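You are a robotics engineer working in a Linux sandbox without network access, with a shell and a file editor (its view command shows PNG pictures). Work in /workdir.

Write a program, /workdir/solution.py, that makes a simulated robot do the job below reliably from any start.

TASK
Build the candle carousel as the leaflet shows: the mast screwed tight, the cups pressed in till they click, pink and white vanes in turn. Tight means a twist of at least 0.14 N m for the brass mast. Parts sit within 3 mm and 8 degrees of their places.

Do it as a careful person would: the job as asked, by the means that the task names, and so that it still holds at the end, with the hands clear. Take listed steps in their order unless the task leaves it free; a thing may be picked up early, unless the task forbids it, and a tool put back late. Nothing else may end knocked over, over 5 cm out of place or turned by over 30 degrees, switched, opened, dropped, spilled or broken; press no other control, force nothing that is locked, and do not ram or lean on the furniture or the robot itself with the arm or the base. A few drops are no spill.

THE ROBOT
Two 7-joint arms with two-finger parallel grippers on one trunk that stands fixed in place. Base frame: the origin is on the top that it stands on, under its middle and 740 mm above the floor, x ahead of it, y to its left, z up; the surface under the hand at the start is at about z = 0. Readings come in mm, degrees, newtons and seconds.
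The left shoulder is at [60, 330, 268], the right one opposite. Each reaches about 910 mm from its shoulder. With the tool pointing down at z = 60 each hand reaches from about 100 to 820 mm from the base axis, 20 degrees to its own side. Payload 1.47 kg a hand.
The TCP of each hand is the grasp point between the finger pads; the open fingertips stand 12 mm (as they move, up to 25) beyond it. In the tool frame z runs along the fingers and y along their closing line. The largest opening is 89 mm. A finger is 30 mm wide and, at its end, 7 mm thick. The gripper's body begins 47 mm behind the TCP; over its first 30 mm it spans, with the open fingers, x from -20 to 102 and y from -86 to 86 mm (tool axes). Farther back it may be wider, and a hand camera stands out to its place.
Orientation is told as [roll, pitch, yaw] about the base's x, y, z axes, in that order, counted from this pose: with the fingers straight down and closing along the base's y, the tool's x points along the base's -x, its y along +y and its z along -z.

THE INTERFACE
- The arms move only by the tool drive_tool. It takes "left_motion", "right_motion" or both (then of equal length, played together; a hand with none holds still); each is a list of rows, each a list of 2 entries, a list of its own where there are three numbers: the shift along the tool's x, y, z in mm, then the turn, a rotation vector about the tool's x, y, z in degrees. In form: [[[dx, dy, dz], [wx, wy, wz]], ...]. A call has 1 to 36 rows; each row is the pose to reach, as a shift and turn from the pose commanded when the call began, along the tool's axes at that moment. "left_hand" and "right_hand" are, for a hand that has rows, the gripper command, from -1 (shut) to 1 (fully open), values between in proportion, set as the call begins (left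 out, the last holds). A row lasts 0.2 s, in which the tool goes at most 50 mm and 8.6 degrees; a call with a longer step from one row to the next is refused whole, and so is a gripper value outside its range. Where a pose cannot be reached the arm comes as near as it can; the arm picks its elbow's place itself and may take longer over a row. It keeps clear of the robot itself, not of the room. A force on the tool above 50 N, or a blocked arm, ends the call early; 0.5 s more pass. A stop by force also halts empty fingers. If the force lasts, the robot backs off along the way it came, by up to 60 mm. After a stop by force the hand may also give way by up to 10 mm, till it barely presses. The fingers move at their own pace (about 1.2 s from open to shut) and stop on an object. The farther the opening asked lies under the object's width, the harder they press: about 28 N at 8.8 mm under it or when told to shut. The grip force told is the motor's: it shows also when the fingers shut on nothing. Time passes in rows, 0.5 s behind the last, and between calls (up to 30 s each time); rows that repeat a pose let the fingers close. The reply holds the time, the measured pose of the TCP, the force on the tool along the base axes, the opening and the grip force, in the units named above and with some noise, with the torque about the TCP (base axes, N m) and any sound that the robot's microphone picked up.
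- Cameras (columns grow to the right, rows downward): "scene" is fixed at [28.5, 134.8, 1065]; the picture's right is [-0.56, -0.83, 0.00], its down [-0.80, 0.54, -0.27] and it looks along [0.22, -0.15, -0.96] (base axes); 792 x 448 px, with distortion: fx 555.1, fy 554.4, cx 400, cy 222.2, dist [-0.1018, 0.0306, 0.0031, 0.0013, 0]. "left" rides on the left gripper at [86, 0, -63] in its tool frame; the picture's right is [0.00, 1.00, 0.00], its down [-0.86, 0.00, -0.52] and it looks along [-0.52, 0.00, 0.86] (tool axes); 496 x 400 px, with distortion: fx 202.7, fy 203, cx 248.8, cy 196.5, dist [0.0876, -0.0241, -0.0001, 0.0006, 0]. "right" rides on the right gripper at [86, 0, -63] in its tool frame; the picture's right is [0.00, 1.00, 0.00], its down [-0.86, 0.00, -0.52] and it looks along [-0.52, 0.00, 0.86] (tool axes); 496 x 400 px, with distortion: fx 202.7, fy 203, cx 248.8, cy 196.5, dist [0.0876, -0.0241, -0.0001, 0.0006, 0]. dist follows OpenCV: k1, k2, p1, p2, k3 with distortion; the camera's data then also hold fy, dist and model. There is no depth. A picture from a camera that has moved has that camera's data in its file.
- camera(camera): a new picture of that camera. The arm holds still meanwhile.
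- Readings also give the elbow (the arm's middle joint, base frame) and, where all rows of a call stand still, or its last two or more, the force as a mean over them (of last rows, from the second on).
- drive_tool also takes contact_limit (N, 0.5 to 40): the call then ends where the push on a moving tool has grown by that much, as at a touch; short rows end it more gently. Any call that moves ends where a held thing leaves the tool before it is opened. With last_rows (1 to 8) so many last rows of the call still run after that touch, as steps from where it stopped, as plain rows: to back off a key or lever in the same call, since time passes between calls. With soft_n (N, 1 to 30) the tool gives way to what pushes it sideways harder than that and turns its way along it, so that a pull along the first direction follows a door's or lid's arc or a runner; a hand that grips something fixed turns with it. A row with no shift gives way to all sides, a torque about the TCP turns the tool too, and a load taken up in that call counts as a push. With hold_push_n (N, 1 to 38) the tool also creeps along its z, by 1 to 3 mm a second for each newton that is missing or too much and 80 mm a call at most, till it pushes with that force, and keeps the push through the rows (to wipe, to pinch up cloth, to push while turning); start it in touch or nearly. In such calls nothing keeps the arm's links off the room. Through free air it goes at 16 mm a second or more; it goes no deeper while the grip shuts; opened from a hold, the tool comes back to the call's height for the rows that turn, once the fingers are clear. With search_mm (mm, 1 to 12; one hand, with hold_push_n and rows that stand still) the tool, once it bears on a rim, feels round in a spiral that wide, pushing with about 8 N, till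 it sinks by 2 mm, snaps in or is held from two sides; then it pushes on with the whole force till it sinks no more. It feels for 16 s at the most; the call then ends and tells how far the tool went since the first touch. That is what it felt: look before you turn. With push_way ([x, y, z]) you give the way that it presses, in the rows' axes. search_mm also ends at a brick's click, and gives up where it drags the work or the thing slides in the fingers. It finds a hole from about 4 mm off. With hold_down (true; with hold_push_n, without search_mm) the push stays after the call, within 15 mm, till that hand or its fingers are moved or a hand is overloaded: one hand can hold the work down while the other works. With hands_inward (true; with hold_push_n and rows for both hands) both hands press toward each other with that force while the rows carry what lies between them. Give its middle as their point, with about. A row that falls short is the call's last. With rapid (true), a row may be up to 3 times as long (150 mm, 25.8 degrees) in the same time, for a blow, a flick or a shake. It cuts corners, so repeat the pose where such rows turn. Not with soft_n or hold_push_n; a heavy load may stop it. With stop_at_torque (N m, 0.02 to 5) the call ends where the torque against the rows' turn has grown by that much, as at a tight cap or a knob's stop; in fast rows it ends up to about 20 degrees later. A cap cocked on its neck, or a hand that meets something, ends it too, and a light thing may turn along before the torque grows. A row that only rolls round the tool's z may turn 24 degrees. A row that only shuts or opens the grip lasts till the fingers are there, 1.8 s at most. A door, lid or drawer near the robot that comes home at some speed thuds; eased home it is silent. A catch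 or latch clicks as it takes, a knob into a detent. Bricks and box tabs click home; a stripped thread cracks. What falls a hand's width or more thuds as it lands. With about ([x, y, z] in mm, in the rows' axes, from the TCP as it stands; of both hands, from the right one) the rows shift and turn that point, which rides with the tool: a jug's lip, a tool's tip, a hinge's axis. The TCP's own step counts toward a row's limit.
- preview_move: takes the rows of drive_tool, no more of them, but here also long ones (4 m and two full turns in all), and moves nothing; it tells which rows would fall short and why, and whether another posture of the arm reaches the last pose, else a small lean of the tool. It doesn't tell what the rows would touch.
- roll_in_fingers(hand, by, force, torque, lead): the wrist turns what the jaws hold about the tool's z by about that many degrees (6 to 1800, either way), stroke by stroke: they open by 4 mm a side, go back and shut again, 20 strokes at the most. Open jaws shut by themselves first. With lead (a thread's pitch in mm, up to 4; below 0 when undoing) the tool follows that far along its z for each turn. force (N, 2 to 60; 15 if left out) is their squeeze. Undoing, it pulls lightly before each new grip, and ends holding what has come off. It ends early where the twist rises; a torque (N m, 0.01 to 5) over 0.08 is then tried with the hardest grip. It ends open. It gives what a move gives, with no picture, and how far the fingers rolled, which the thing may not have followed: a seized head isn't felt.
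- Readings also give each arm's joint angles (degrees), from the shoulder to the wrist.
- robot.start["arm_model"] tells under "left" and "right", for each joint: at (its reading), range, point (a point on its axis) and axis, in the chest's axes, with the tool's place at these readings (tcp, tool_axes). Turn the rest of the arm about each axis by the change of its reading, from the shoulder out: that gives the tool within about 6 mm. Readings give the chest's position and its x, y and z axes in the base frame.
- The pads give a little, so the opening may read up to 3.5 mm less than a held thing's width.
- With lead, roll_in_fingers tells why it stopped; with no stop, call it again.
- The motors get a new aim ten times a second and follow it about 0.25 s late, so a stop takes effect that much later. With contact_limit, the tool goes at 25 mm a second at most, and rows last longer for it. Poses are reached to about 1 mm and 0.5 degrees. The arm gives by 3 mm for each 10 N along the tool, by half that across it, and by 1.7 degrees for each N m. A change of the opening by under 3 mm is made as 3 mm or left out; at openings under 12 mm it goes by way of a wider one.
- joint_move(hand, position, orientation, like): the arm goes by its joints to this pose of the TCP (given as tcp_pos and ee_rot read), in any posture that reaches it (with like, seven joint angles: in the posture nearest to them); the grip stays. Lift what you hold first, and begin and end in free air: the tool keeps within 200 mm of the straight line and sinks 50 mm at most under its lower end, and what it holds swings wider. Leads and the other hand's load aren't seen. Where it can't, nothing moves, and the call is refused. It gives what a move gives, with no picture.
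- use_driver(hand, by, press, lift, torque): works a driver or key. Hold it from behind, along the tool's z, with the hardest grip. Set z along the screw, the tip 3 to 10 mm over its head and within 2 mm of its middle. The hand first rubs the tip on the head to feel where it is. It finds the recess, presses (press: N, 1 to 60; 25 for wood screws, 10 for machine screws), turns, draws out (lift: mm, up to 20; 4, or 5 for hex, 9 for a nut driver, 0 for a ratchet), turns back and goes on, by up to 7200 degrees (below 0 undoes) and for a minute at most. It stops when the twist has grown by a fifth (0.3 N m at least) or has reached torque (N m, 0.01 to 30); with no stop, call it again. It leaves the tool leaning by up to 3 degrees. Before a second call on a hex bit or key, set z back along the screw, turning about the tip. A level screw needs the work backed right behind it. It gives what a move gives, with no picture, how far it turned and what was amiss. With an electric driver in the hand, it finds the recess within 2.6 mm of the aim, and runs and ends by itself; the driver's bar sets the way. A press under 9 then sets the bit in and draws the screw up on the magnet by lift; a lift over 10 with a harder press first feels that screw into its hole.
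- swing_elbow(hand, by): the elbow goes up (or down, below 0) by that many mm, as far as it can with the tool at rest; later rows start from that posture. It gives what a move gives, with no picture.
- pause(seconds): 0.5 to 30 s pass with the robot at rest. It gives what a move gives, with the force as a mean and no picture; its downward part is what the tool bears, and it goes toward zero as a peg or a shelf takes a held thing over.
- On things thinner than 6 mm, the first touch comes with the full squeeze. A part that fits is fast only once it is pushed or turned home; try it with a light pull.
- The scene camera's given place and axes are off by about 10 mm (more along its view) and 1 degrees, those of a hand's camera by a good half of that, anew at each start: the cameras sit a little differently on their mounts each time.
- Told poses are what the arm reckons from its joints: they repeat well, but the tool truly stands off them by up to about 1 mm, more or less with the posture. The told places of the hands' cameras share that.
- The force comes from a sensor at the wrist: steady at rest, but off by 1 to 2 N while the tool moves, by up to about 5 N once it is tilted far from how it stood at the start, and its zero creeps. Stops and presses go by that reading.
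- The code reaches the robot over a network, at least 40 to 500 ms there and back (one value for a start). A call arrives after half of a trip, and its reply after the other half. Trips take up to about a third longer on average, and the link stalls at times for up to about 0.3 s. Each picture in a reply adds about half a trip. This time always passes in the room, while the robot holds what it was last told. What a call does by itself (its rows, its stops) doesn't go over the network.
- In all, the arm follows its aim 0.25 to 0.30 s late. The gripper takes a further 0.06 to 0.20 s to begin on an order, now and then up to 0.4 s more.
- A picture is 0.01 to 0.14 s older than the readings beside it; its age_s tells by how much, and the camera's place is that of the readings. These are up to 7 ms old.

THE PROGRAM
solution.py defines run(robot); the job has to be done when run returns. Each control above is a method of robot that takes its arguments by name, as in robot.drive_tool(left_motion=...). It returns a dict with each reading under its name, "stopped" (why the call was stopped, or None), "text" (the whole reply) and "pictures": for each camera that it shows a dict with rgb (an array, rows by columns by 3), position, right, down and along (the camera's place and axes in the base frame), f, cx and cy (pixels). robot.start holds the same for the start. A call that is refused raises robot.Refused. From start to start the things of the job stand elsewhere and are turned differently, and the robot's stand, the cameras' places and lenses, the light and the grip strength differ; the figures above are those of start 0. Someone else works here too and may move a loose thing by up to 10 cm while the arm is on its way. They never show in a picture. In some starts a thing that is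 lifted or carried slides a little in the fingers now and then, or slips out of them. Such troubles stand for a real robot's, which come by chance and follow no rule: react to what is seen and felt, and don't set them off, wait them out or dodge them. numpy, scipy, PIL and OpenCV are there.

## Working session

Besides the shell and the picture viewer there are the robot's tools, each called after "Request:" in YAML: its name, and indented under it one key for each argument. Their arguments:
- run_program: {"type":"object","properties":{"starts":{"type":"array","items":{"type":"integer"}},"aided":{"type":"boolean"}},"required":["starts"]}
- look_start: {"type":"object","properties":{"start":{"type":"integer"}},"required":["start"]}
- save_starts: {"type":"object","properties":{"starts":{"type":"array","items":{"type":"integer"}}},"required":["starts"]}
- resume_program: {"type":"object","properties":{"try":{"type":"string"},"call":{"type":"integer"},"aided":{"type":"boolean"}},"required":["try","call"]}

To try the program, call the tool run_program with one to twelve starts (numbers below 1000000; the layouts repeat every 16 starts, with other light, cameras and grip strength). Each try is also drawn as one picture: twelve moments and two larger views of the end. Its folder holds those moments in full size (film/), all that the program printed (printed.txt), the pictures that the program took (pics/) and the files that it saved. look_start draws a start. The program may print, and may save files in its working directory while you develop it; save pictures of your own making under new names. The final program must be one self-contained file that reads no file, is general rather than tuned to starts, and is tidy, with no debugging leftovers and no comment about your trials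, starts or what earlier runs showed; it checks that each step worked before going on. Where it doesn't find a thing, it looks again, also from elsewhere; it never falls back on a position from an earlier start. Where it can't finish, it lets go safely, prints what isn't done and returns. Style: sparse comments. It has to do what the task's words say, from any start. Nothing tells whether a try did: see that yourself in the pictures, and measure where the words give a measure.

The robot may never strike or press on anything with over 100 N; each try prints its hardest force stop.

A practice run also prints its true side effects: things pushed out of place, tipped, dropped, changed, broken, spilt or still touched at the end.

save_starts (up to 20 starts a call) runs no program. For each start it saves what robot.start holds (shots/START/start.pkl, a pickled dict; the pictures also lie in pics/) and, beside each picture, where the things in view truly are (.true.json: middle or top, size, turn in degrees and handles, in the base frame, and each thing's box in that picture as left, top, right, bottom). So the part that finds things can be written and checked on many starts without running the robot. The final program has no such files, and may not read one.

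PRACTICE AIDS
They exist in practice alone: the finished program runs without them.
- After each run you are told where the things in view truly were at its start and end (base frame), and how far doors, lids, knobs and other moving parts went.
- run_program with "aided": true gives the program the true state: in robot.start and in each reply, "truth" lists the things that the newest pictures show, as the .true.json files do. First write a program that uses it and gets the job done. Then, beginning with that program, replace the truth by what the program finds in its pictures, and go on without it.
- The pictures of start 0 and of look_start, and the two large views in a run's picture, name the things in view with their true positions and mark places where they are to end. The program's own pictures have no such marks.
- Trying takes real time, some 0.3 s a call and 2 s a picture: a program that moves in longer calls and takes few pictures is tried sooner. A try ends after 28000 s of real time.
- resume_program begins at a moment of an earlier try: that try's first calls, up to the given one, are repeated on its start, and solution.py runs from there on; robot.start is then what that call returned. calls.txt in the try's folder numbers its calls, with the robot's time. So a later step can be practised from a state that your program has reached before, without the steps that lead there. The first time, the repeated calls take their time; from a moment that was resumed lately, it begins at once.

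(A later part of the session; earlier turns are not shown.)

```bash
cd /workdir && cat src/70_build.py
```

```text
# ---------------------------------------------------------------- building

OFFSETS = np.stack(np.meshgrid(*[np.arange(-6, 6.1, 0.25)] * 2, [0.0], indexing="ij"), -1)[:, :, 0]
PATIENCE = 7


def in_place(kind, off):
    """Whether a part that is this far off its seat counts as seated."""
    turn = apart(off, pose())[1] if kind in VANES else angle_between(off[:3, 2], EZ)
    return norm(off[:2, 3]) < 3 and abs(off[2, 3]) < (5.5 if kind == "mast" else 2.5) and turn < 8


class Builder:
    def __init__(self, robot):
        self.link, self.room = Link(robot), Room()
        self.arms = [Arm(self.link, self.room, hand) for hand in HANDS]
        self.arms[0].partner, self.arms[1].partner = self.arms[::-1]
        self.surveys, self.tight, self.shun = 0, False, []

    # ---- knowing where things are

    def only(self, kind):
        things = self.room.of_kind(kind)
        if not things:
            self.room.stale = True
            raise Trouble(f"the {kind} is not found")
        return things[0]

    def nearest_arm(self, point):
        return min(self.arms, key=lambda arm: abs(norm((point - arm.chain.shoulder)[:2]) - 330))

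    def survey(self):
        """Looks over the whole table and finds all that is not yet mounted."""
        room, views = self.room, []
        for arm in self.arms:
            arm.partner.park()
            arm.set_gap(OPEN)
            for T in arm.lookouts(self.surveys):
                with contextlib.suppress(Trouble):
                    arm.travel(T)
                    views.append(arm.look())
        if not self.surveys:
            self.calibrate(views)
        room.things = [t for t in room.things if t.host or t.kind == "base"]
        for thing in room.of_kind("base") + room.of_kind("hub"):
            self.track(thing, views, 2000 * (thing.kind == "base"))
        doubtful = []
        for kind, count in COUNTS.items():
            missing = count - len(room.of_kind(kind))
            found = find(kind, views, room.things, missing) if missing else []
            sure = [t for t in found[:missing] if t.quality > SURE + 0.08]
            room.things += sure
            doubtful += found[len(sure):][:3 * (missing - len(sure))]
        self.surveys += 1
        posts = [np.zeros(3)] + [arm.chain.shoulder for arm in self.arms]
        room.map_clutter(views, posts)
        for guess in doubtful:
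            if len(room.of_kind(guess.kind)) < COUNTS[guess.kind] and not guess.shape.flat:
                close = self.nearest_arm(guess.centre).inspect(guess.centre, 3)
                thing = seek(guess.kind, close or views, guess.centre, room.things)
                if thing.quality > SURE and not any(thing.clashes(t) for t in room.things):
                    room.things.append(thing)
                    room.map_clutter(views, posts)
        for thing in room.loose(*ROUND, *VANES):
            with contextlib.suppress(Trouble):
                self.adopt(thing)
        self.room.stale = False

    def calibrate(self, views):
        """Finds how the cameras sit on the hands, from the base and the trays."""
        things = []
        for kind in FLAT:
            things += find(kind, views, things, 1)[:1]
        for reaches in ((9, 6, 4, 3), (4, 3, 2)):
            fit(things, views, STANDING, reaches=reaches, eyes=[arm.eye for arm in self.arms])
            things = [t for t in things if t.quality > SURE]

    def adopt(self, thing):
        """Counts a part as mounted if it is found in a seat."""
        for host, seat in self.seats(thing.kind):
            off = inv(host.T @ seat) @ thing.T
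            if in_place(thing.kind, off) and off[2, 3] < (4.5 if thing.kind == "mast" else 1.5):
                thing.host, thing.seat = host, inv(host.T) @ thing.T

    def track(self, thing, views, within=0):
        """Finds a thing again, with all that it carries; tells whether it was found."""
        others, carried = [t for t in self.room.things if t is not thing], self.room.carried_by(thing)
        close, period = best_views(views, thing.centre) or views, thing.shape.period or 360
        loose = FREE if thing.host is None else HANGING if thing.kind == "hub" else STANDING
        marked = thing.kind in ("base", "hub") and sum(t.kind in VANES + ("cup",) for t in carried) < len(thing.shape.marks)
        tries = [Thing(thing.kind, thing.T @ pose(R=rot(EZ, turn))) for turn in (range(0, period, 15) if marked else [0])]
        for trial in tries:
            settle(trial, close, others, (9, 5, 3, 2), loose)
        best = max(tries, key=lambda t: t.quality + 0.02 * (t is tries[0]))
        if best.quality < SURE and within:
            found = find(thing.kind, views, [t for t in others if t.host is None], 1, thing.centre, within)
            best = max([best] + found, key=lambda t: t.quality)
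        if best.quality < SURE - 0.1:
            return False
        close = best_views(views, best.centre)
        if thing.kind in ("base", "hub") and not marked and (within or norm(best.centre - thing.centre) > 4):
            period = 4

        def mismatch(T):
            wrong = [misfit(Thing(t.kind, T @ inv(thing.T) @ t.T), close) for t in carried if t.kind not in ("mast", "deck", "hub")]
            return sum(wrong) + apart(T, thing.T)[1] / 400
        self.room.move(thing, min((best.T @ pose(R=rot(EZ, turn)) for turn in range(0, 360, period)), key=mismatch))
        thing.quality = best.quality
        return True

    def study_grip(self, arm, view):
        """Sees how the load has slid between the pads; what one view leaves open is taken to be downward."""
        thing, closing = arm.held, arm.tool[:3, 1]
        way = np.cross(closing, thing.centre - view.camera[:3, 3]) * [1, 1, 6]
        axes = frame(way - closing * np.dot(way, closing), closing)
        best = max(0.2, support(thing, [view]) - 0.03)
        for loose in ((FIXED, FIXED, 3, FIXED, FIXED, FIXED), (3, FIXED, 3, FIXED, 5, FIXED)):
            trial = Thing(thing.kind, thing.T)
            fit([trial], [view], loose, axes, reaches=(8, 5, 3, 2))
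            if trial.quality > best:
                thing.T, best = trial.T, trial.quality + 0.12
        arm.grip = inv(thing.T) @ arm.tool

    # ---- where things belong

    def seats(self, kind):
        """The free seats for a part of this kind: the thing that has each, and the pose in its frame."""
        host = self.only("hub" if kind in VANES else "base")
        if kind in VANES:
            seats = [(host, pose(SLOT_RADIUS * heading(a) + HUB_FACE * EZ, rot(EZ, a))) for a in range(0, 360, 60)]
            for vane in self.room.carried_by(host):
                seats = [(h, s) for h, s in seats if round(apart(s, vane.seat)[1] / 60) % 2 == (vane.kind != kind)]
        elif kind == "candle":
            seats = [(cup, pose(CUP_FLOOR * EZ)) for cup in self.room.of_kind("cup") if cup.host]
        elif kind == "cup":
            seats = [(host, pose(HOLE_RADIUS * heading(a) + (BASE_TOP - CUP_SHOULDER) * EZ)) for a in (0, 90, 180, 270)]
        else:
            seats = [(host, pose(EZ * (BASE_TOP + {"mast": 0, "deck": BOSS_TOP, "hub": MAST_TOP - HUB_BORE}[kind])))]
        return [(h, s) for h, s in seats if not any(t.host is h and apart(s, t.seat)[0] < 5 for t in self.room.of_kind(kind))]

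    def plan(self, thing):
        seats = self.seats(thing.kind)
        turns = [0] if thing.kind in VANES else range(0, 360, 15 if len(seats) == 1 else 30)
        return Plan(self.arms, thing, [levelled(h.T @ s) @ pose(R=rot(EZ, turn)) for h, s in seats for turn in turns])

    def on_top(self, thing):
        """Whether it can be lifted without another loose part."""
        others = [t for t in self.room.loose(*ROUND, *VANES) if t is not thing]
        pts = apply(thing.T, thing.shape.points)
        return all(clearance(others, pts + h * EZ, 5).min() > 0 for h in (6, 9, 12, 16, 20, 25, 30))

    # ---- taking

    def fetch(self, kinds):
        """Picks up a part of one of these kinds, the first kind if it can."""
        wanted = [k for k in kinds if self.mounted(k) < COUNTS[k]]
        things = sorted(self.room.loose(*wanted), key=lambda t: (not self.on_top(t), kinds.index(t.kind), -t.centre[2] // 5))
        for thing in things:
            pick = self.plan(thing).best_pick(self.shun)
            if pick:
                pick.arm.set_gap(OPEN)
                views = pick.arm.inspect(thing.centre) or pick.arm.partner.inspect(thing.centre)
                self.confirm(thing, views)
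                pick = self.plan(thing).best_pick(self.shun)
                if pick:
                    self.shun.append((pick.arm, pick.grasp.family))
                    self.take(thing, pick, views)
                    return pick.arm
        self.room.stale = True
        raise Trouble(f"no {kinds[0]} is found where it can be taken")

    def confirm(self, thing, views):
        before = thing.centre
        if not (views and self.track(thing, views)) or norm(thing.centre - before) > 12:
            self.room.stale = True
            raise Trouble(f"the {thing.kind} is not where it was")

    def take(self, thing, pick, views):
        arm, grasp = pick.arm, pick.grasp
        arm.partner.park()
        arm.set_gap(grasp.opening)
        arm.travel(backed(pick.tool, 60), pick.posture)
        view = arm.look()
        self.confirm(thing, [view] + views)
        if misfit(thing, [view.behind(self.room.things, thing)]) > 0.6:
            self.room.stale = True
            raise Trouble(f"the {thing.kind} has been moved")
        goal = thing.T @ grasp.T
        self.room.stale = True
        arm.steer(backed(goal, 30), goal[:3, 2])
        if arm.move(goal, 5, contact_limit=4) and apart(arm.tool, goal)[0] > 3:
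            raise Trouble(f"the fingers met something beside the {thing.kind}")
        self.close(arm, thing, grasp)
        arm.shift(25 * EZ, 5)
        arm.shift(45 * EZ, 15)
        self.room.stale = False
        self.study_grip(arm, arm.look())

    def close(self, arm, thing, grasp):
        """Shuts the fingers; the pads square the thing up and centre it."""
        arm.drive([STILL] * 3, 0)
        if not grasp.width - min(3.5, 0.6 * grasp.width) < arm.gap < grasp.width + 3:
            raise Trouble(f"the fingers did not close on the {thing.kind}")
        off = inv(thing.T @ grasp.T) @ arm.tool
        arm.held, arm.grasp = thing, grasp
        arm.grip = grasp.T @ pose(off[:3, 3] * [1, 0, 1], rot(EY, rotvec(off[:3, :3])[1]))

    def pass_over(self, giver, plan, second):
        taker, thing = giver.partner, giver.held
        give, take = plan.meeting(giver, second)
        taker.park()
        giver.travel(give.tool, give.posture)
        self.study_grip(giver, giver.look())
        taker.set_gap(second.opening)
        taker.travel(backed(thing.T @ second.T, 110), take.posture)
        taker.move(backed(thing.T @ second.T, 50), 20)
        seen = Thing(thing.kind, thing.T)
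        fit([seen], [giver.look(), taker.look()], reaches=(8, 5, 3, 2))
        if seen.quality > 0.3 and apart(seen.T, thing.T)[0] < 8:
            thing.T, giver.grip = seen.T, inv(seen.T) @ giver.tool
        goal = thing.T @ second.T
        taker.steer(backed(goal, 25), goal[:3, 2])
        if taker.move(goal, 5, contact_limit=4) and apart(taker.tool, goal)[0] > 3:
            raise Trouble("the hands touched")
        self.close(taker, thing, second)
        giver.held = None
        giver.set_gap(giver.grasp.opening)
        giver.withdraw(40, 8)
        giver.withdraw(70, 25)
        self.study_grip(taker, taker.look())
        giver.park()
        return taker

    # ---- putting

    def put(self, arm, choice):
        thing, fitting = arm.held, FITTINGS[arm.held.kind]
        host, seat = min(self.seats(thing.kind), key=lambda pair: apart(pair[0].T @ pair[1], choice.goal)[0])
        seat = seat @ pose(R=rot(EZ, bearing(choice.goal[:3, 0]) - bearing((host.T @ seat)[:3, 0])))
        arm.partner.park()
        arm.travel(shifted(choice.tool, (fitting.entry + 45) * EZ), choice.posture)
        self.insert(arm, host, seat)
        self.drive_home(arm, host.T @ seat)
        arm.held = None
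        thing.T, thing.host, thing.seat = host.T @ seat, host, seat
        if thing.kind == "mast" and arm.tool[2, 2] < -0.99:
            self.run_down(arm)
        arm.set_gap(arm.grasp.width + fitting.release)
        arm.withdraw(20, 5)
        arm.withdraw(30, 15)
        self.check(arm, thing)

    def insert(self, arm, host, seat):
        """Tries the likeliest spot for the hole; each miss rules that spot out."""
        thing, fitting = arm.held, FITTINGS[arm.held.kind]
        tip, spread = thing.shape.low[2] * EZ, (OFFSETS ** 2).sum(2)
        odds, views = np.exp(-spread / 1.6) + 0.05 * np.exp(-spread / 10), []
        for attempt in range(-1, 12):
            views.append(arm.look())
            self.study_grip(arm, views[-1])
            self.locate(arm, host, views)
            goal = levelled(host.T @ seat)
            spot = OFFSETS.reshape(-1, 3)[ndimage.gaussian_filter(odds, 2.5 * fitting.play).argmax()]
            if attempt < 0:
                arm.move(goal @ pose((fitting.entry + 20) * EZ) @ arm.grip, 12)
                continue
            arm.steer(goal @ pose(spot + (fitting.entry + 4) * EZ) @ arm.grip, -EZ, 4)
            if self.sink(arm, goal[2, 3]):
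                return
            miss = apply(inv(goal) @ thing.T, tip) - OFFSETS
            odds *= 1 - 0.92 * np.exp(-((miss[..., :2] / fitting.play) ** 4).sum(2))
            arm.shift((goal[2, 3] + fitting.entry + 18 - thing.T[2, 3]) * EZ, 4)
            views.clear()
        raise Trouble(f"the {thing.kind} does not go in")

    def sink(self, arm, level):
        """Lowers the load till it touches; tells whether it went in."""
        thing, fitting = arm.held, FITTINGS[arm.held.kind]
        for _ in range(4):
            left = thing.T[2, 3] - level
            if 35 < left < fitting.entry - 20:
                arm.shift((20 - left) * EZ, 5, contact_limit=6)
            elif arm.shift(-min(left + 3, 32) * EZ, 1.5, contact_limit=3) or left < 29:
                left = thing.T[2, 3] - level
                if left < fitting.left or not fitting.coax:
                    break
                arm.press(fitting.coax, 4)
                if thing.T[2, 3] - level > left - 2.5:
                    break
        return thing.T[2, 3] - level < fitting.left

    def drive_home(self, arm, goal):
        thing = arm.held
        push = FITTINGS[thing.kind].push
        if push:
            heard = arm.press(push)["text"]
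            if thing.kind == "cup" and "snap" not in heard:
                heard = arm.press(push + 8, 8)["text"]
                if "snap" not in heard and thing.T[2, 3] > goal[2, 3] + 1:
                    raise Trouble("the cup does not click")
            arm.ease()

    def locate(self, arm, host, views):
        """Finds the thing that has the seat in these views; else looks for it from higher up and breaks off."""
        before = host.T
        if self.track(host, views) and apart(before, host.T)[0] < 10:
            return
        arm.get_clear()
        base = self.only("base")
        views = arm.inspect(base.centre, 3, 380)
        if views and self.track(base, views, 170) and host is not base:
            self.track(host, views)
        raise Trouble("the carousel is not where it was")

    def verify(self, things, views):
        """Takes a part that is not seen in its seat off the list of those mounted."""
        for thing in things:
            seen = Thing(thing.kind, thing.T)
            settle(seen, views, [t for t in self.room.things if t is not thing])
            if seen.quality < 0.25 or not in_place(thing.kind, inv(thing.T) @ seen.T):
                gone = [thing] + self.room.carried_by(thing)
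                self.room.things = [t for t in self.room.things if t not in gone]
                self.room.stale, self.tight = True, self.tight and thing.kind != "mast"
                raise Trouble(f"the {thing.kind} is not seen in its place")

    def check(self, arm, thing):
        arm.set_gap(max(arm.gap, 30))
        views = arm.inspect(thing.centre)
        if views:
            self.track(thing.host, views)
            if thing.kind == "hub":
                self.track(thing, views)
            self.verify([thing], views)

    def lay_down(self, arm):
        """Sets the load on a free spot of the mat; a round part is stood up if it can be."""
        thing, room = arm.held, self.room
        arm.partner.park()
        solids, cells = arm.obstacles(), GRID[::8, ::8][room.mat[::8, ::8]]
        free = np.minimum(clearance(solids, cells, 64), room.SPREADS[(room.tops[tuple(cell_of(cells).T)][:, 1:] == 0).sum(1)])
        posts = np.minimum(clearance(room.trunk + [a.column for a in self.arms], cells, 150), 150)
        spots = cells[np.argsort(np.linalg.norm(cells - [330, 0, 0], axis=1) - 8 * free - 4 * posts)[:6]]
        turns = [tool_down(0, pitch) @ arm.grip[:3, :3].T for pitch in (0, -25, 25, -45)] + [np.eye(3)] * (thing.kind in ROUND)
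        choices = []
        for spot, R, yaw in itertools.product(spots, turns, range(0, 360, 45)):
            T = pose(spot, rot(EZ, yaw) @ R) @ pose(-thing.shape.centre)
            T = shifted(T, -apply(T, thing.shape.points)[:, 2].min() * EZ)
            if arm.slack(solids, T @ arm.grip, arm.grasp.opening) > 0:
                fall = 0 if thing.kind in ROUND and T[2, 2] > 0.999 else apply(T, thing.shape.centre)[2]
                choices.append(Choice(fall / 3 + norm(spot - spots[0]) / 100, T @ arm.grip))
        choice = next(arm.reachable(choices, lambda T: shifted(T, 100 * EZ), solids), None)
        if choice is None:
            raise Trouble(f"there is no room to lay the {thing.kind} down")
        arm.travel(shifted(choice.tool, 50 * EZ), choice.posture)
        arm.shift(-54 * EZ, 3, contact_limit=3)
        arm.held, self.room.stale = None, True
        arm.set_gap(arm.grasp.opening + 6)
        arm.withdraw(60, 10)

    # ---- the mast

    def run_down(self, arm):
        """Spins the mast down its thread with the fingertips."""
        for _ in range(4):
            reply = arm.act("roll_in_fingers", hand=arm.hand, by=1800, force=12, torque=0.035, lead=1.0)
            arm.aim = arm.tool
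            if "stopped" in reply["text"]:
                break

    def reach_mast(self, grips, opening):
        """Brings a hand round the mounted mast in one of these grips."""
        mast, choices = self.only("mast"), []
        for arm in self.arms:
            solids, found = arm.scenery(), []
            for grip in grips:
                T, turned_on = mast.T @ grip, mast.T @ pose(R=rot(EZ, -30)) @ grip
                slack = arm.least_slack(solids, [T, turned_on, backed(T, 30), backed(T, 60), backed(turned_on, 60)], opening)
                if slack > 0:
                    found.append(Choice(max(6 - slack, 0), T, goal=inv(pose(mast.T[:3, 3])) @ T))
            choices += itertools.islice(arm.reachable(found, lambda T: backed(T, 90), solids), 1)
        if not choices:
            raise Trouble("no hand gets at the mast")
        choice = min(choices, key=lambda c: c.cost)
        arm = choice.arm
        arm.partner.park()
        arm.set_gap(opening)
        arm.travel(backed(choice.tool, 75), choice.posture)
        self.locate(arm, mast.host, [arm.look()])
        goal = pose(mast.T[:3, 3]) @ choice.goal
        arm.steer(backed(goal, 50), goal[:3, 2])
        if arm.move(goal, 5, contact_limit=5):
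            raise Trouble("the fingers met the mast")
        return arm, goal

    def twist(self):
        """Takes the mast by its wide foot and turns it; tells whether the twist is there."""
        centre = np.array([-2.0, 0, 13])
        turns = [tool_down(yaw, -38) for yaw in range(0, 360, 15)]
        arm, goal = self.reach_mast([pose(25 * EZ - R @ centre, R) for R in turns], 40)
        for _ in range(6):
            arm.move(goal, 5, contact_limit=5)
            arm.drive([STILL] * 3, 0)
            if abs(arm.gap - 24) > 3:
                raise Trouble("the fingers did not close on the foot of the mast")
            down = -arm.tool[2, :3]
            arm.press(10)
            reply = arm.drive([[[0, 0, 0], (down * a).tolist()] for a in range(1, 31)], hold_push_n=10, push_way=down.tolist(),
                              about=centre.tolist(), stop_at_torque=0.22)
            arm.aim = arm.tool
            arm.set_gap(40)
            tight = "torque grew" in (reply["stopped"] or "")
            if tight:
                break
        arm.withdraw(75, 15)
        return tight

    def tighten(self):
        self.tight = self.twist()
        if not self.tight:
            arm, _ = self.reach_mast([g.T for g in grasps("mast") if g.width == 8], 24)
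            self.run_down(arm)
            arm.withdraw(60, 10)
            raise Trouble("the mast is not tight yet")

    # ---- the whole job

    def mount(self, *kinds):
        arm = next((a for a in self.arms if a.held), None) or self.fetch(kinds)
        for _ in range(3):
            plan = self.plan(arm.held)
            choice = arm.grasp.final and plan.put(arm, arm.grip, arm.grasp.width)
            if choice:
                self.put(arm, choice)
                self.shun.clear()
                return
            second = plan.onward(arm, arm.grasp)[1]
            if second is None:
                break
            arm = self.pass_over(arm, plan, second)
        kind = arm.held.kind
        self.lay_down(arm)
        raise Trouble(f"the {kind} has to be taken afresh")

    def mounted(self, kind):
        return sum(t.host is not None for t in self.room.of_kind(kind))

    def steps_left(self):
        """The leaflet's steps that are still to do, in their order."""
        steps = [(f"mount a {kind}", functools.partial(self.mount, kind))
                 for kind in ("mast", "deck", "cup", "candle", "hub") for _ in range(COUNTS[kind] - self.mounted(kind))]
        if not self.tight:
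            steps.insert(1 - self.mounted("mast"), ("tighten the mast", self.tighten))
        vanes = sorted((k, kind) for kind in VANES for k in range(self.mounted(kind), COUNTS[kind]))
        return steps + [(f"mount a {kind}", functools.partial(self.mount, kind, *set(VANES) - {kind})) for _, kind in vanes]

    def step(self):
        if self.room.stale and not any(arm.held for arm in self.arms):
            self.survey()
        if self.steps_left():
            self.steps_left()[0][1]()

    def recover(self, let_go):
        """Gets the hands away from the work, and lays a load down if told to."""
        for arm in sorted(self.arms, key=lambda arm: arm.held is not None):
            with contextlib.suppress(Trouble):
                arm.get_clear()
                if arm.held and let_go:
                    self.lay_down(arm)
        self.room.stale |= let_go

    def rise(self):
        for arm in self.arms:
            arm.move(raised(arm.tool, 380))

    def build(self):
        self.rise()
        setbacks = collections.Counter()
        while self.steps_left() and max(setbacks.values(), default=0) < PATIENCE:
            stage = len(self.steps_left())
            try:
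                self.step()
            except Trouble as trouble:
                print(f"Setback: {trouble}.")
                setbacks[stage] += 1
                self.recover(let_go=setbacks[stage] % 3 == 0)
        self.recover(let_go=True)
        for arm in self.arms:
            with contextlib.suppress(Trouble):
                arm.park()
        left = [name for name, _ in self.steps_left()]
        print("Not done: " + ", ".join(left) + "." if left else "The carousel is built.")


def run(robot):
    Builder(robot).build()
```

```bash
cd /workdir && cat src/60_plan.py src/35_find.py
```

```text
# ---------------------------------------------------------------- grasps

class Grasp:
    """A tool pose in a thing's frame; with a final one the thing can be put in its place."""

    def __init__(self, point, closing, approach, width, cost, final=False, aside=0.0, family=None):
        R = frame(approach, closing)
        self.T = pose(point - R @ [aside, 0, finger_tip(width)], R)
        self.width, self.cost, self.final, self.family = width, cost, final, family or self
        self.opening = max(width + 11, 14)


# Width, height at which the fingertips cross the axis, lean from the axis, and how far off their middle they cross it.
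ROUND_GRIPS = {
    "mast": [(8, 98, 0, 0), (24, 6, 48, -2), (24, 10, 40, 6)],
    "deck": [(57.4, 5.5, 41, 10), (57.4, 5.5, 50, 11), (57.4, 9, 180, 0)],
    "cup": [(19.4, 14.3, 0, 0), (19.4, 17, 25, 8), (19.4, 18.5, 48, 9), (9.4, 8, 180, 0), (9.4, 4.5, 130, -8)],
    "candle": [(13, 43, 0, 0), (13, 43, 25, 0), (13, 35, 48, -7.5), (13, 28, 132, 7.5)],
    "hub": [(16, 46, 0, 0), (16, 48, 25, 7), (16, 20, 180, 0), (16, 18, 155, -7)],
}


def round_grasps(kind):
    found = []
    for rank, (width, height, lean, aside) in enumerate(ROUND_GRIPS[kind]):
        for side in (1, -1):
            family = None
            for yaw in range(0, 360, 15 if lean < 90 else 30):
                R = rot(EZ, yaw) @ rot(EY, lean)
                cost = 4 * bool(rank) + (lean > 0 and side > 0)
                found.append(Grasp(height * EZ, side * R[:, 1], -R[:, 2], width, cost, lean < 90, -side * aside, family))
                family = found[-1].family
    return found


def lattice(*spans):
    return np.array(list(itertools.product(*(np.arange(a + 0.5, b) if b > a else [a] for a, b in spans))))


def face_grasps(normal, width, face, reaches, cost):
    """Grasps on two faces of a vane that leave the top of its block to the other hand."""
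    keep_out = np.concatenate([SHAPES[VANES[0]].points, box((-16, 16), (-18, 18), (14, 70)).surface(5)])
    found = []
    for way, reach in itertools.product(range(0, 360, 18), reaches):
        R = frame(rot(normal, way) @ np.cross(normal, EX if normal[0] == 0 else EY), normal)
        across, depth, fitting = face @ R[:, 0], face @ R[:, 2], []
        for middle in np.arange(across.min() - 11, across.max() + 11, 1.5):
            under = np.abs(across - middle) < 15
            tips = depth[under].min() + reach - 0.5
            area = (under & (depth < tips)).sum()
            point = R @ [middle, face[0] @ normal, tips]
            grasp = Grasp(point, normal, R[:, 2], width, 0)
            pts = apply(inv(grasp.T), keep_out)
            if area > 28 and all(fingers(gap)[0].distance(pts, 2).min() > 1.2 for gap in (grasp.opening, width + 3)):
                fitting.append((point, area))
        for k in {0, len(fitting) // 2, len(fitting) - 1} if fitting else ():
            point, area = fitting[k]
            found += [Grasp(point, s * normal, R[:, 2], width, cost + 100 / area, family=found[0].family if found else None) for s in (1, -1)]
    return found


@functools.lru_cache(maxsize=None)
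def vane_grasps():
    found = []
    for side, (lean, tips) in itertools.product((1, -1), ((0, 13), (0, 15.5), (-18, 13.5), (18, 14))):
        R = rot(EY, lean)
        cost = abs(lean) / 9 + 2.5 * (side < 0) + (tips > 15)
        found.append(Grasp(tips * EZ, side * EY, -R[:, 2], 12, cost, True, -side * (1.5 + 0.12 * max(lean, 0))))
    blade = apply(BLADE, lattice((22, 66), (-16, 16), (0, 0)))
    blade = blade[SHAPES[VANES[0]].distance(blade) < -0.5]
    return (found + face_grasps(EX, 12, lattice((0, 0), (-6, 6), (0, 11)), (6, 8, 10), 0)
            + face_grasps(EY, 12, lattice((-6, 6), (0, 0), (0, 11)), (7, 10), 0)
            + face_grasps(EY, 3.6, lattice((-4, 4), (0, 0), (-PEG_LENGTH, 0)), (7, 11), 1.5)
            + face_grasps(BLADE[:3, 2], 2, blade, (9, 16), 1.5))


@functools.lru_cache(maxsize=None)
def grasps(kind):
    return sorted(vane_grasps() if kind in VANES else round_grasps(kind), key=lambda g: g.cost)


# How far a part goes in past the rim, how much of that may be left when it first meets its seat, its play, the push that
# slides it over a chamfer, the push that seats it, and how far the fingers open to leave it.
Fitting = collections.namedtuple("Fitting", "entry left play coax push release")
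FITTINGS = {"mast": Fitting(11, 7.4, 1.0, 6, 0, 8), "deck": Fitting(130, 10, 2.0, 5, 3, 10), "cup": Fitting(10.6, 6.2, 0.9, 10, 26, 9),
            "candle": Fitting(12, 6, 1.3, 6, 6, 9), "hub": Fitting(24, 10, 2.0, 5, 3, 12),
            **dict.fromkeys(VANES, Fitting(14, 7, 0.8, 0, 2, 4.5))}


class Plan:
    """Ways to get one thing from where it lies into one of these poses."""

    def __init__(self, arms, thing, goals):
        self.arms, self.thing, self.goals = arms, thing, goals
        self.grasps = grasps(thing.kind)
        self.best_put = functools.lru_cache(maxsize=None)(lambda arm, g: self.put(arm, g.T, g.width))
        self.suits = functools.lru_cache(maxsize=None)(self.hands_fit)

    def picks(self, arm, among):
        solids, others, choices = arm.scenery(), arm.scenery([self.thing]), []
        for grasp in among:
            T = self.thing.T @ grasp.T
            tilt = angle_between(T[:3, 2], -EZ)
            if tilt < 66:
                slack = arm.least_slack(solids, [backed(T, d) for d in (0, 14, 32, 60)], grasp.opening)
                if slack > 0 and arm.least_slack(others, [shifted(T, h * EZ) for h in (0, 20, 45, 70)], grasp.width) > 0:
                    choices.append(Choice(grasp.cost + (tilt / 30) ** 2 + max(5 - slack, 0) * 0.6, T, grasp))
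        return list(itertools.islice(arm.reachable(choices, lambda T: shifted(backed(T, 60), 80 * EZ), others), 40))

    def put(self, arm, grip, width):
        """The best way to put the thing in its place when it is held so."""
        fitting, choices = FITTINGS[self.thing.kind], []
        solids = arm.scenery([self.thing])
        for goal in self.goals:
            T = goal @ grip
            way = [T, backed(T, 20), backed(T, 50)] + [shifted(T, h * EZ) for h in np.arange(20, fitting.entry + 45, 25)]
            slack = arm.least_slack(solids, way, width + fitting.release)
            if slack > -0.5:
                choices.append(Choice(max(6 - slack, 0) * 0.4, T, goal=goal))
        return next(arm.reachable(choices, lambda T: shifted(T, (fitting.entry + 60) * EZ), solids), None)

    def hands_fit(self, giver, first, second):
        """Whether the other hand can come in for the second grasp, and the giver leave the first."""
        taker = giver.partner
        for out, back in ((0, 0), (0, 25), (25, 0), (0, 60), (60, 0), (0, 110), (110, 0)):
            solids = giver.hand_solids(backed(first.T, out), first.opening if out else first.width)
            pts, need = taker.cloud(round(second.width if out else second.opening))
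            if (clearance(solids, apply(backed(second.T, back), pts), 12) < 1.6 * need + 1).any():
                return False
        return True

    def onward(self, arm, grasp, passes=2):
        """The cost of going on from this grasp, and the other hand's grasp if the thing has to be passed."""
        put = grasp.final and self.best_put(arm, grasp.family)
        if put:
            return put.cost, None
        for final in (True, False)[:passes]:
            usable = arm.partner if final else arm
            if any(self.best_put(usable, g.family) for g in self.grasps if g.final):
                for second in self.grasps:
                    if second.final == final and (not final or self.best_put(usable, second.family)) and self.suits(arm, grasp, second):
                        cost = self.onward(arm.partner, second, 1 - final)[0]
                        if cost < math.inf:
                            return cost + 6 + second.cost, second
        return math.inf, None

    def best_pick(self, shun=()):
        best = Choice(math.inf, None)
        for among in ([g for g in self.grasps if g.cost < 4], [g for g in self.grasps if g.cost >= 4]):
            picks = [c for arm in self.arms for c in self.picks(arm, among)] if best.cost > 9 else []
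            for pick in sorted(picks, key=lambda c: c.cost):
                cost = pick.cost + 5 * shun.count((pick.arm, pick.grasp.family))
                if cost + 6 * (not pick.grasp.final) < best.cost - 1 and pick.arm.can_leave(backed(pick.tool, 60), pick.posture):
                    best = min(best, pick._replace(cost=cost + min(self.onward(pick.arm, pick.grasp)[0], 30)), key=lambda c: c.cost)
        return best if best.arm else None

    def meeting(self, giver, second):
        """Where both hands can meet in the air: the giver's choice, and the taker's at a distance."""
        taker, ways = giver.partner, (giver.grip[:3, 2], second.T[:3, 2])
        between = frame(ways[0] - ways[1], ways[0] + ways[1] + 0.01 * giver.grip[:3, 0])
        poses = [pose(place, frame(heading(yaw - 90 * giver.side), -EZ) @ rot(EZ, roll) @ between.T)
                 for place in ([430, 0, 400], [370, 70, 440], [370, -70, 440]) for yaw in (0, -30, 30) for roll in (0, -35, 35, -70, 70)]
        found = []
        for arm, grip in ((giver, giver.grip), (taker, second.T)):
            solids = arm.obstacles([self.thing], [])
            choices = [Choice(0, T @ grip, goal=k) for k, T in enumerate(poses)]
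            found.append({c.goal: c for c in reversed(list(arm.reachable(choices, lambda T: backed(T, 110), solids)))})
        for k in sorted(found[0].keys() & found[1].keys(), key=lambda k: found[0][k].cost + found[1][k].cost):
            give, take = found[0][k], found[1][k]
            around = giver.obstacles([self.thing], taker.solids(take.tool, second.opening, take.posture))
            if giver.slack(around, give.tool, giver.gap, give.posture) > 0 and taker.slack(taker.obstacles([self.thing], []), take.tool, OPEN) > 10:
                return give, take
        raise Trouble("the hands find no place to meet")


# ---------------------------------------------------------------- finding things

FLAT = ("base", "vane tray", "candle tray")
ROUND = ("hub", "mast", "deck", "cup", "candle")
VANES = ("pink vane", "white vane")
SURE = 0.48
STORED = {"mast": (TRAY_TOP, 5), "candle": (2, 14)}  # heights in the tray's sockets, and how far a fit may miss them
COUNTS = {"base": 1, "vane tray": 1, "candle tray": 1, "hub": 1, "mast": 1, "deck": 1, "cup": 4, "candle": 4,
          "pink vane": 3, "white vane": 3}
AREA_X, AREA_Y, CELL = (-40, 760), (-680, 940), 4.0
GRID = np.stack(np.meshgrid(np.arange(*AREA_X, CELL), np.arange(*AREA_Y, CELL), [0.0], indexing="ij"), -1)[:, :, 0]


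def disc(radius):
    size = 2 * int(radius / CELL) + 1
    return cv2.getStructuringElement(cv2.MORPH_ELLIPSE, (size, size))


def best_views(views, point, count=5):
    def remoteness(view):
        ray = view.camera[:3, 3] - point
        return norm(ray) + norm(ray[:2])
    return sorted((v for v in views if v.shows(v.project(point), 12)), key=remoteness)[:count]


def overhead(views, colour, z):
    """For each cell of the table, how well the views agree on this colour at height z."""
    pts = GRID + z * EZ
    total, weight = np.zeros(GRID.shape[:2]), np.zeros(GRID.shape[:2])
    for view in views:
        uv = view.project(pts)
        w = view.shows(uv) * ramp(unit(view.camera[:3, 3] - pts)[..., 2], 0.5, 0.75)
        total += w * sample(view.score(colour), uv) / 255
        weight += w
    return (total / np.maximum(weight, 1.3)).astype(np.float32)


def candidates(kind, views):
    """Places where a thing of this kind may lie, the likeliest first."""
    colour = SHAPES[kind].pieces[0].colour
    levels, blur = {"base": ((20,), 35), "hub": ((20, 45), 18), "deck": ((10, 24), 12), "candle": ((7, 20, 40), 3),
                    "mast": ((12, 35), 5)}.get(kind, ((10,), 50) if kind in FLAT else ((8, 18, 30, 42), 5))
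    maps = []
    for z in levels:
        seen = overhead(views, colour, z)
        if colour == "white":
            seen -= cv2.morphologyEx(cv2.morphologyEx(seen, cv2.MORPH_CLOSE, disc(8)), cv2.MORPH_OPEN, disc(22))
        maps.append(cv2.GaussianBlur(seen, (0, 0), blur / CELL))
    best, level = np.max(maps, 0), np.argmax(maps, 0)
    peaks = np.argwhere((best >= cv2.dilate(best, disc(max(18, 1.5 * blur)))) & (best > 0.22))
    peaks = sorted(map(tuple, peaks), key=lambda ij: -best[ij])
    return [GRID[ij] + levels[level[ij]] * EZ for ij in peaks]


def colour_field(views, colour, grid, others):
    """How far each grid point lies outside this colour, in mm, as a mean over the views."""
    total, weight = np.zeros(grid.shape[:3], np.float32), np.zeros(grid.shape[:3], np.float32)
    for view in views:
        taken = np.zeros_like(view.blind)
        for other in others:
            taken |= view.draw(other.shape.pieces, other.T)
        gaps = cv2.distanceTransform(((view.score(colour) < 110) | (taken > 0)).astype(np.uint8), cv2.DIST_L2, 3)
        gaps[taken > 0] = np.minimum(gaps[taken > 0], 3)
        flat, depth = view.flatten(grid.reshape(len(grid), -1, 3))
        uv = view.pixels(flat)
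        shown = view.shows(uv).reshape(weight.shape)
        total += shown * np.minimum(sample(gaps, uv) * depth / view.focal[0], 40).reshape(weight.shape)
        weight += shown
    return (total + 1.0) / (weight + 0.1)


def guesses(shape, views, near, others, upright):
    """Poses at which the shape lies inside its colours in all views, the best first."""
    turns = np.array([rot(EZ, a) for a in np.linspace(0, shape.period, 48, endpoint=False)])
    if not upright:
        turns = np.concatenate([turns, Rotation.random(700 if shape.period == 360 else 200, random_state=1).as_matrix()])
    places = near + np.random.default_rng(1).normal(size=(len(turns), 3)) * shape.radius * 0.2 * [1, 1, 0.3]
    if upright:
        places[:, 2] = shape.centre[2] + (0 if shape.flat else 6)
    cell = shape.radius / 26 + 0.6
    half = np.array([1.6, 1.6, 0.2 if shape.flat else 1.15]) * shape.radius + 12
    corner = np.append((near - half)[:2], max(near[2] - half[2], -4))
    axes = [np.arange(a, b, cell, dtype=np.float32) for a, b in zip(corner, near + half + EZ * shape.centre[2])]
    grid = np.stack(np.meshgrid(*axes, indexing="ij"), -1)
    fields = [colour_field(views, c, grid, others) for c in shape.colours]
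    table = np.stack([np.stack([f] + list(np.gradient(f, cell)), -1) for f in fields])
    pts = np.concatenate([shape.probes[c] for c in shape.colours]) - shape.centre
    which = np.repeat(np.arange(len(fields)), len(pts) // len(fields))
    damping = np.diag([0.6, 0.6, 1e6 if shape.flat else 0.6] + [1e6 if upright else 0.3] * 2 + [0.3])
    for step in range(15):
        arms = pts @ turns.transpose(0, 2, 1)
        index = np.clip(np.round((arms + places[:, None] - corner) / cell).astype(int), 0, np.array(grid.shape[:3]) - 1)
        found = table[which, index[..., 0], index[..., 1], index[..., 2]]
        sunk = np.maximum(-1 - arms[..., 2] - places[:, None, 2], 0)
        miss, slope = found[..., 0] + sunk, found[..., 1:] - (sunk > 0)[..., None] * EZ
        if step < 14:
            J = np.concatenate([slope, np.cross(arms, slope) / shape.radius], 2)
            weighted = (J / (1 + miss[..., None] / (3 * cell))).transpose(0, 2, 1)
            move = -np.linalg.solve(weighted @ J + damping, weighted @ miss[..., None])[..., 0]
            places = places + move[:, :3]
            turns = Rotation.from_rotvec(move[:, 3:] / shape.radius).as_matrix() @ turns
    poses, astray = [], np.linalg.norm((arms + places[:, None] - near)[..., :2], axis=2).min(1) / shape.radius
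    for i in np.argsort(np.log1p(miss / cell).mean(1) + 3 * np.maximum(astray - 0.35, 0))[:120]:
        T = pose(places[i], turns[i]) @ pose(-shape.centre)
        if len(poses) < (10 if shape.period == 360 and not shape.flat else 4) and not any(same_pose(shape, T, p) for p in poses):
            poses.append(T)
    return poses


def same_pose(shape, A, B):
    turn = apart(A, B)[1] if shape.period == 360 else angle_between(A[:3, 2], B[:3, 2])
    if 0 < shape.period < 360:
        turn += 2 * abs(wrap(bearing(A[:3, 0]) - bearing(B[:3, 0]), shape.period))
    return norm(apply(A, shape.centre) - apply(B, shape.centre)) < 0.25 * shape.radius and turn < 24


def misfit(thing, views):
    """The share of the thing's surface points that do not show their colour."""
    wrong = [[True]]
    for view in views:
        for colour, pts in thing.shape.probes.items():
            uv = view.project(apply(thing.T, pts))
            wrong.append(sample(view.near(colour), uv[None])[0][view.shows(uv)] < 110)
    return np.concatenate(wrong).mean()


def settle(thing, views, others=(), reaches=(4, 2.5, 2), loose=FREE):
    """Fits a thing whose pose is nearly known; a round thing that nearly stands is taken to stand."""
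    views = [v.behind(others, thing) for v in views]
    fit([thing], views, STANDING if thing.shape.flat else loose, reaches=reaches)
    if loose is FREE and thing.kind in ROUND and thing.T[2, 2] > 0.97:
        stood = Thing(thing.kind, pose(thing.centre, rot(EZ, bearing(thing.T[:3, 0]))) @ pose(-thing.shape.centre))
        fit([stood], views, UPRIGHT, reaches=(3, 2))
        if stood.quality > 0.88 * thing.quality:
            thing.T, thing.quality = stood.T.copy(), stood.quality
            level, within = STORED.get(thing.kind, (0, 0))
            if abs(stood.T[2, 3] - level) < within:
                stood.T[2, 3] = level
                fit([stood], views, STANDING, reaches=(5, 3, 2))
                if stood.quality > 0.86 * thing.quality:
                    thing.T, thing.quality = stood.T, max(stood.quality, thing.quality)


def seek(kind, views, near, others):
    """The best pose of such a thing near that place."""
    shape, best = SHAPES[kind], None
    others = [t for t in others if norm(t.centre - near) < 170 and (not t.shape.flat or (t.kind, kind) == ("base", "hub"))]
    for upright in [False] if kind in VANES else [True] if shape.flat else [True, False]:
        tries = [Thing(kind, T) for T in guesses(shape, views, near, others, upright)]
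        for thing in tries:
            loose = STANDING if shape.flat else UPRIGHT if upright else FREE
            fit([thing], views, loose, reaches=(12, 8, 5, 3) if shape.flat else (6, 3))
        tries = sorted(tries, key=lambda t: -t.quality)[:4]
        for thing in tries:
            settle(thing, views, others)
        top = max(tries, key=lambda t: t.quality)
        if shape.flat:
            return min((t for t in tries if t.quality >= 0.85 * top.quality), key=lambda t: misfit(t, views))
        if best is None or top.quality > best.quality + 0.15:
            best = top
        if best.quality > 0.6:
            break
    return best


def find(kind, views, known, count, around=None, within=0):
    """Things of this kind that are not yet known, the surest first."""
    found = []
    places = [p for p in candidates(kind, views) if around is None or norm((p - around)[:2]) < within]
    for place in places[:30 if kind in VANES else 10]:
        sure = known + [t for t in found if t.quality > SURE]
        close = best_views(views, place)
        if len(close) > 1 and not any(t.kind == kind and t.covers(place) for t in sure):
            thing = seek(kind, close, place, sure)
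            thing.quality *= min(1, 1.25 - misfit(thing, close))
            found.append(thing)
            if sum(t.quality > 0.66 for t in found if not any(t.clashes(u) for u in found[:found.index(t)])) >= count:
                break
    kept = []
    for thing in sorted(found, key=lambda t: -t.quality):
        if thing.quality > 0.25 and not any(thing.clashes(t) for t in known + kept):
            kept.append(thing)
    return kept
```

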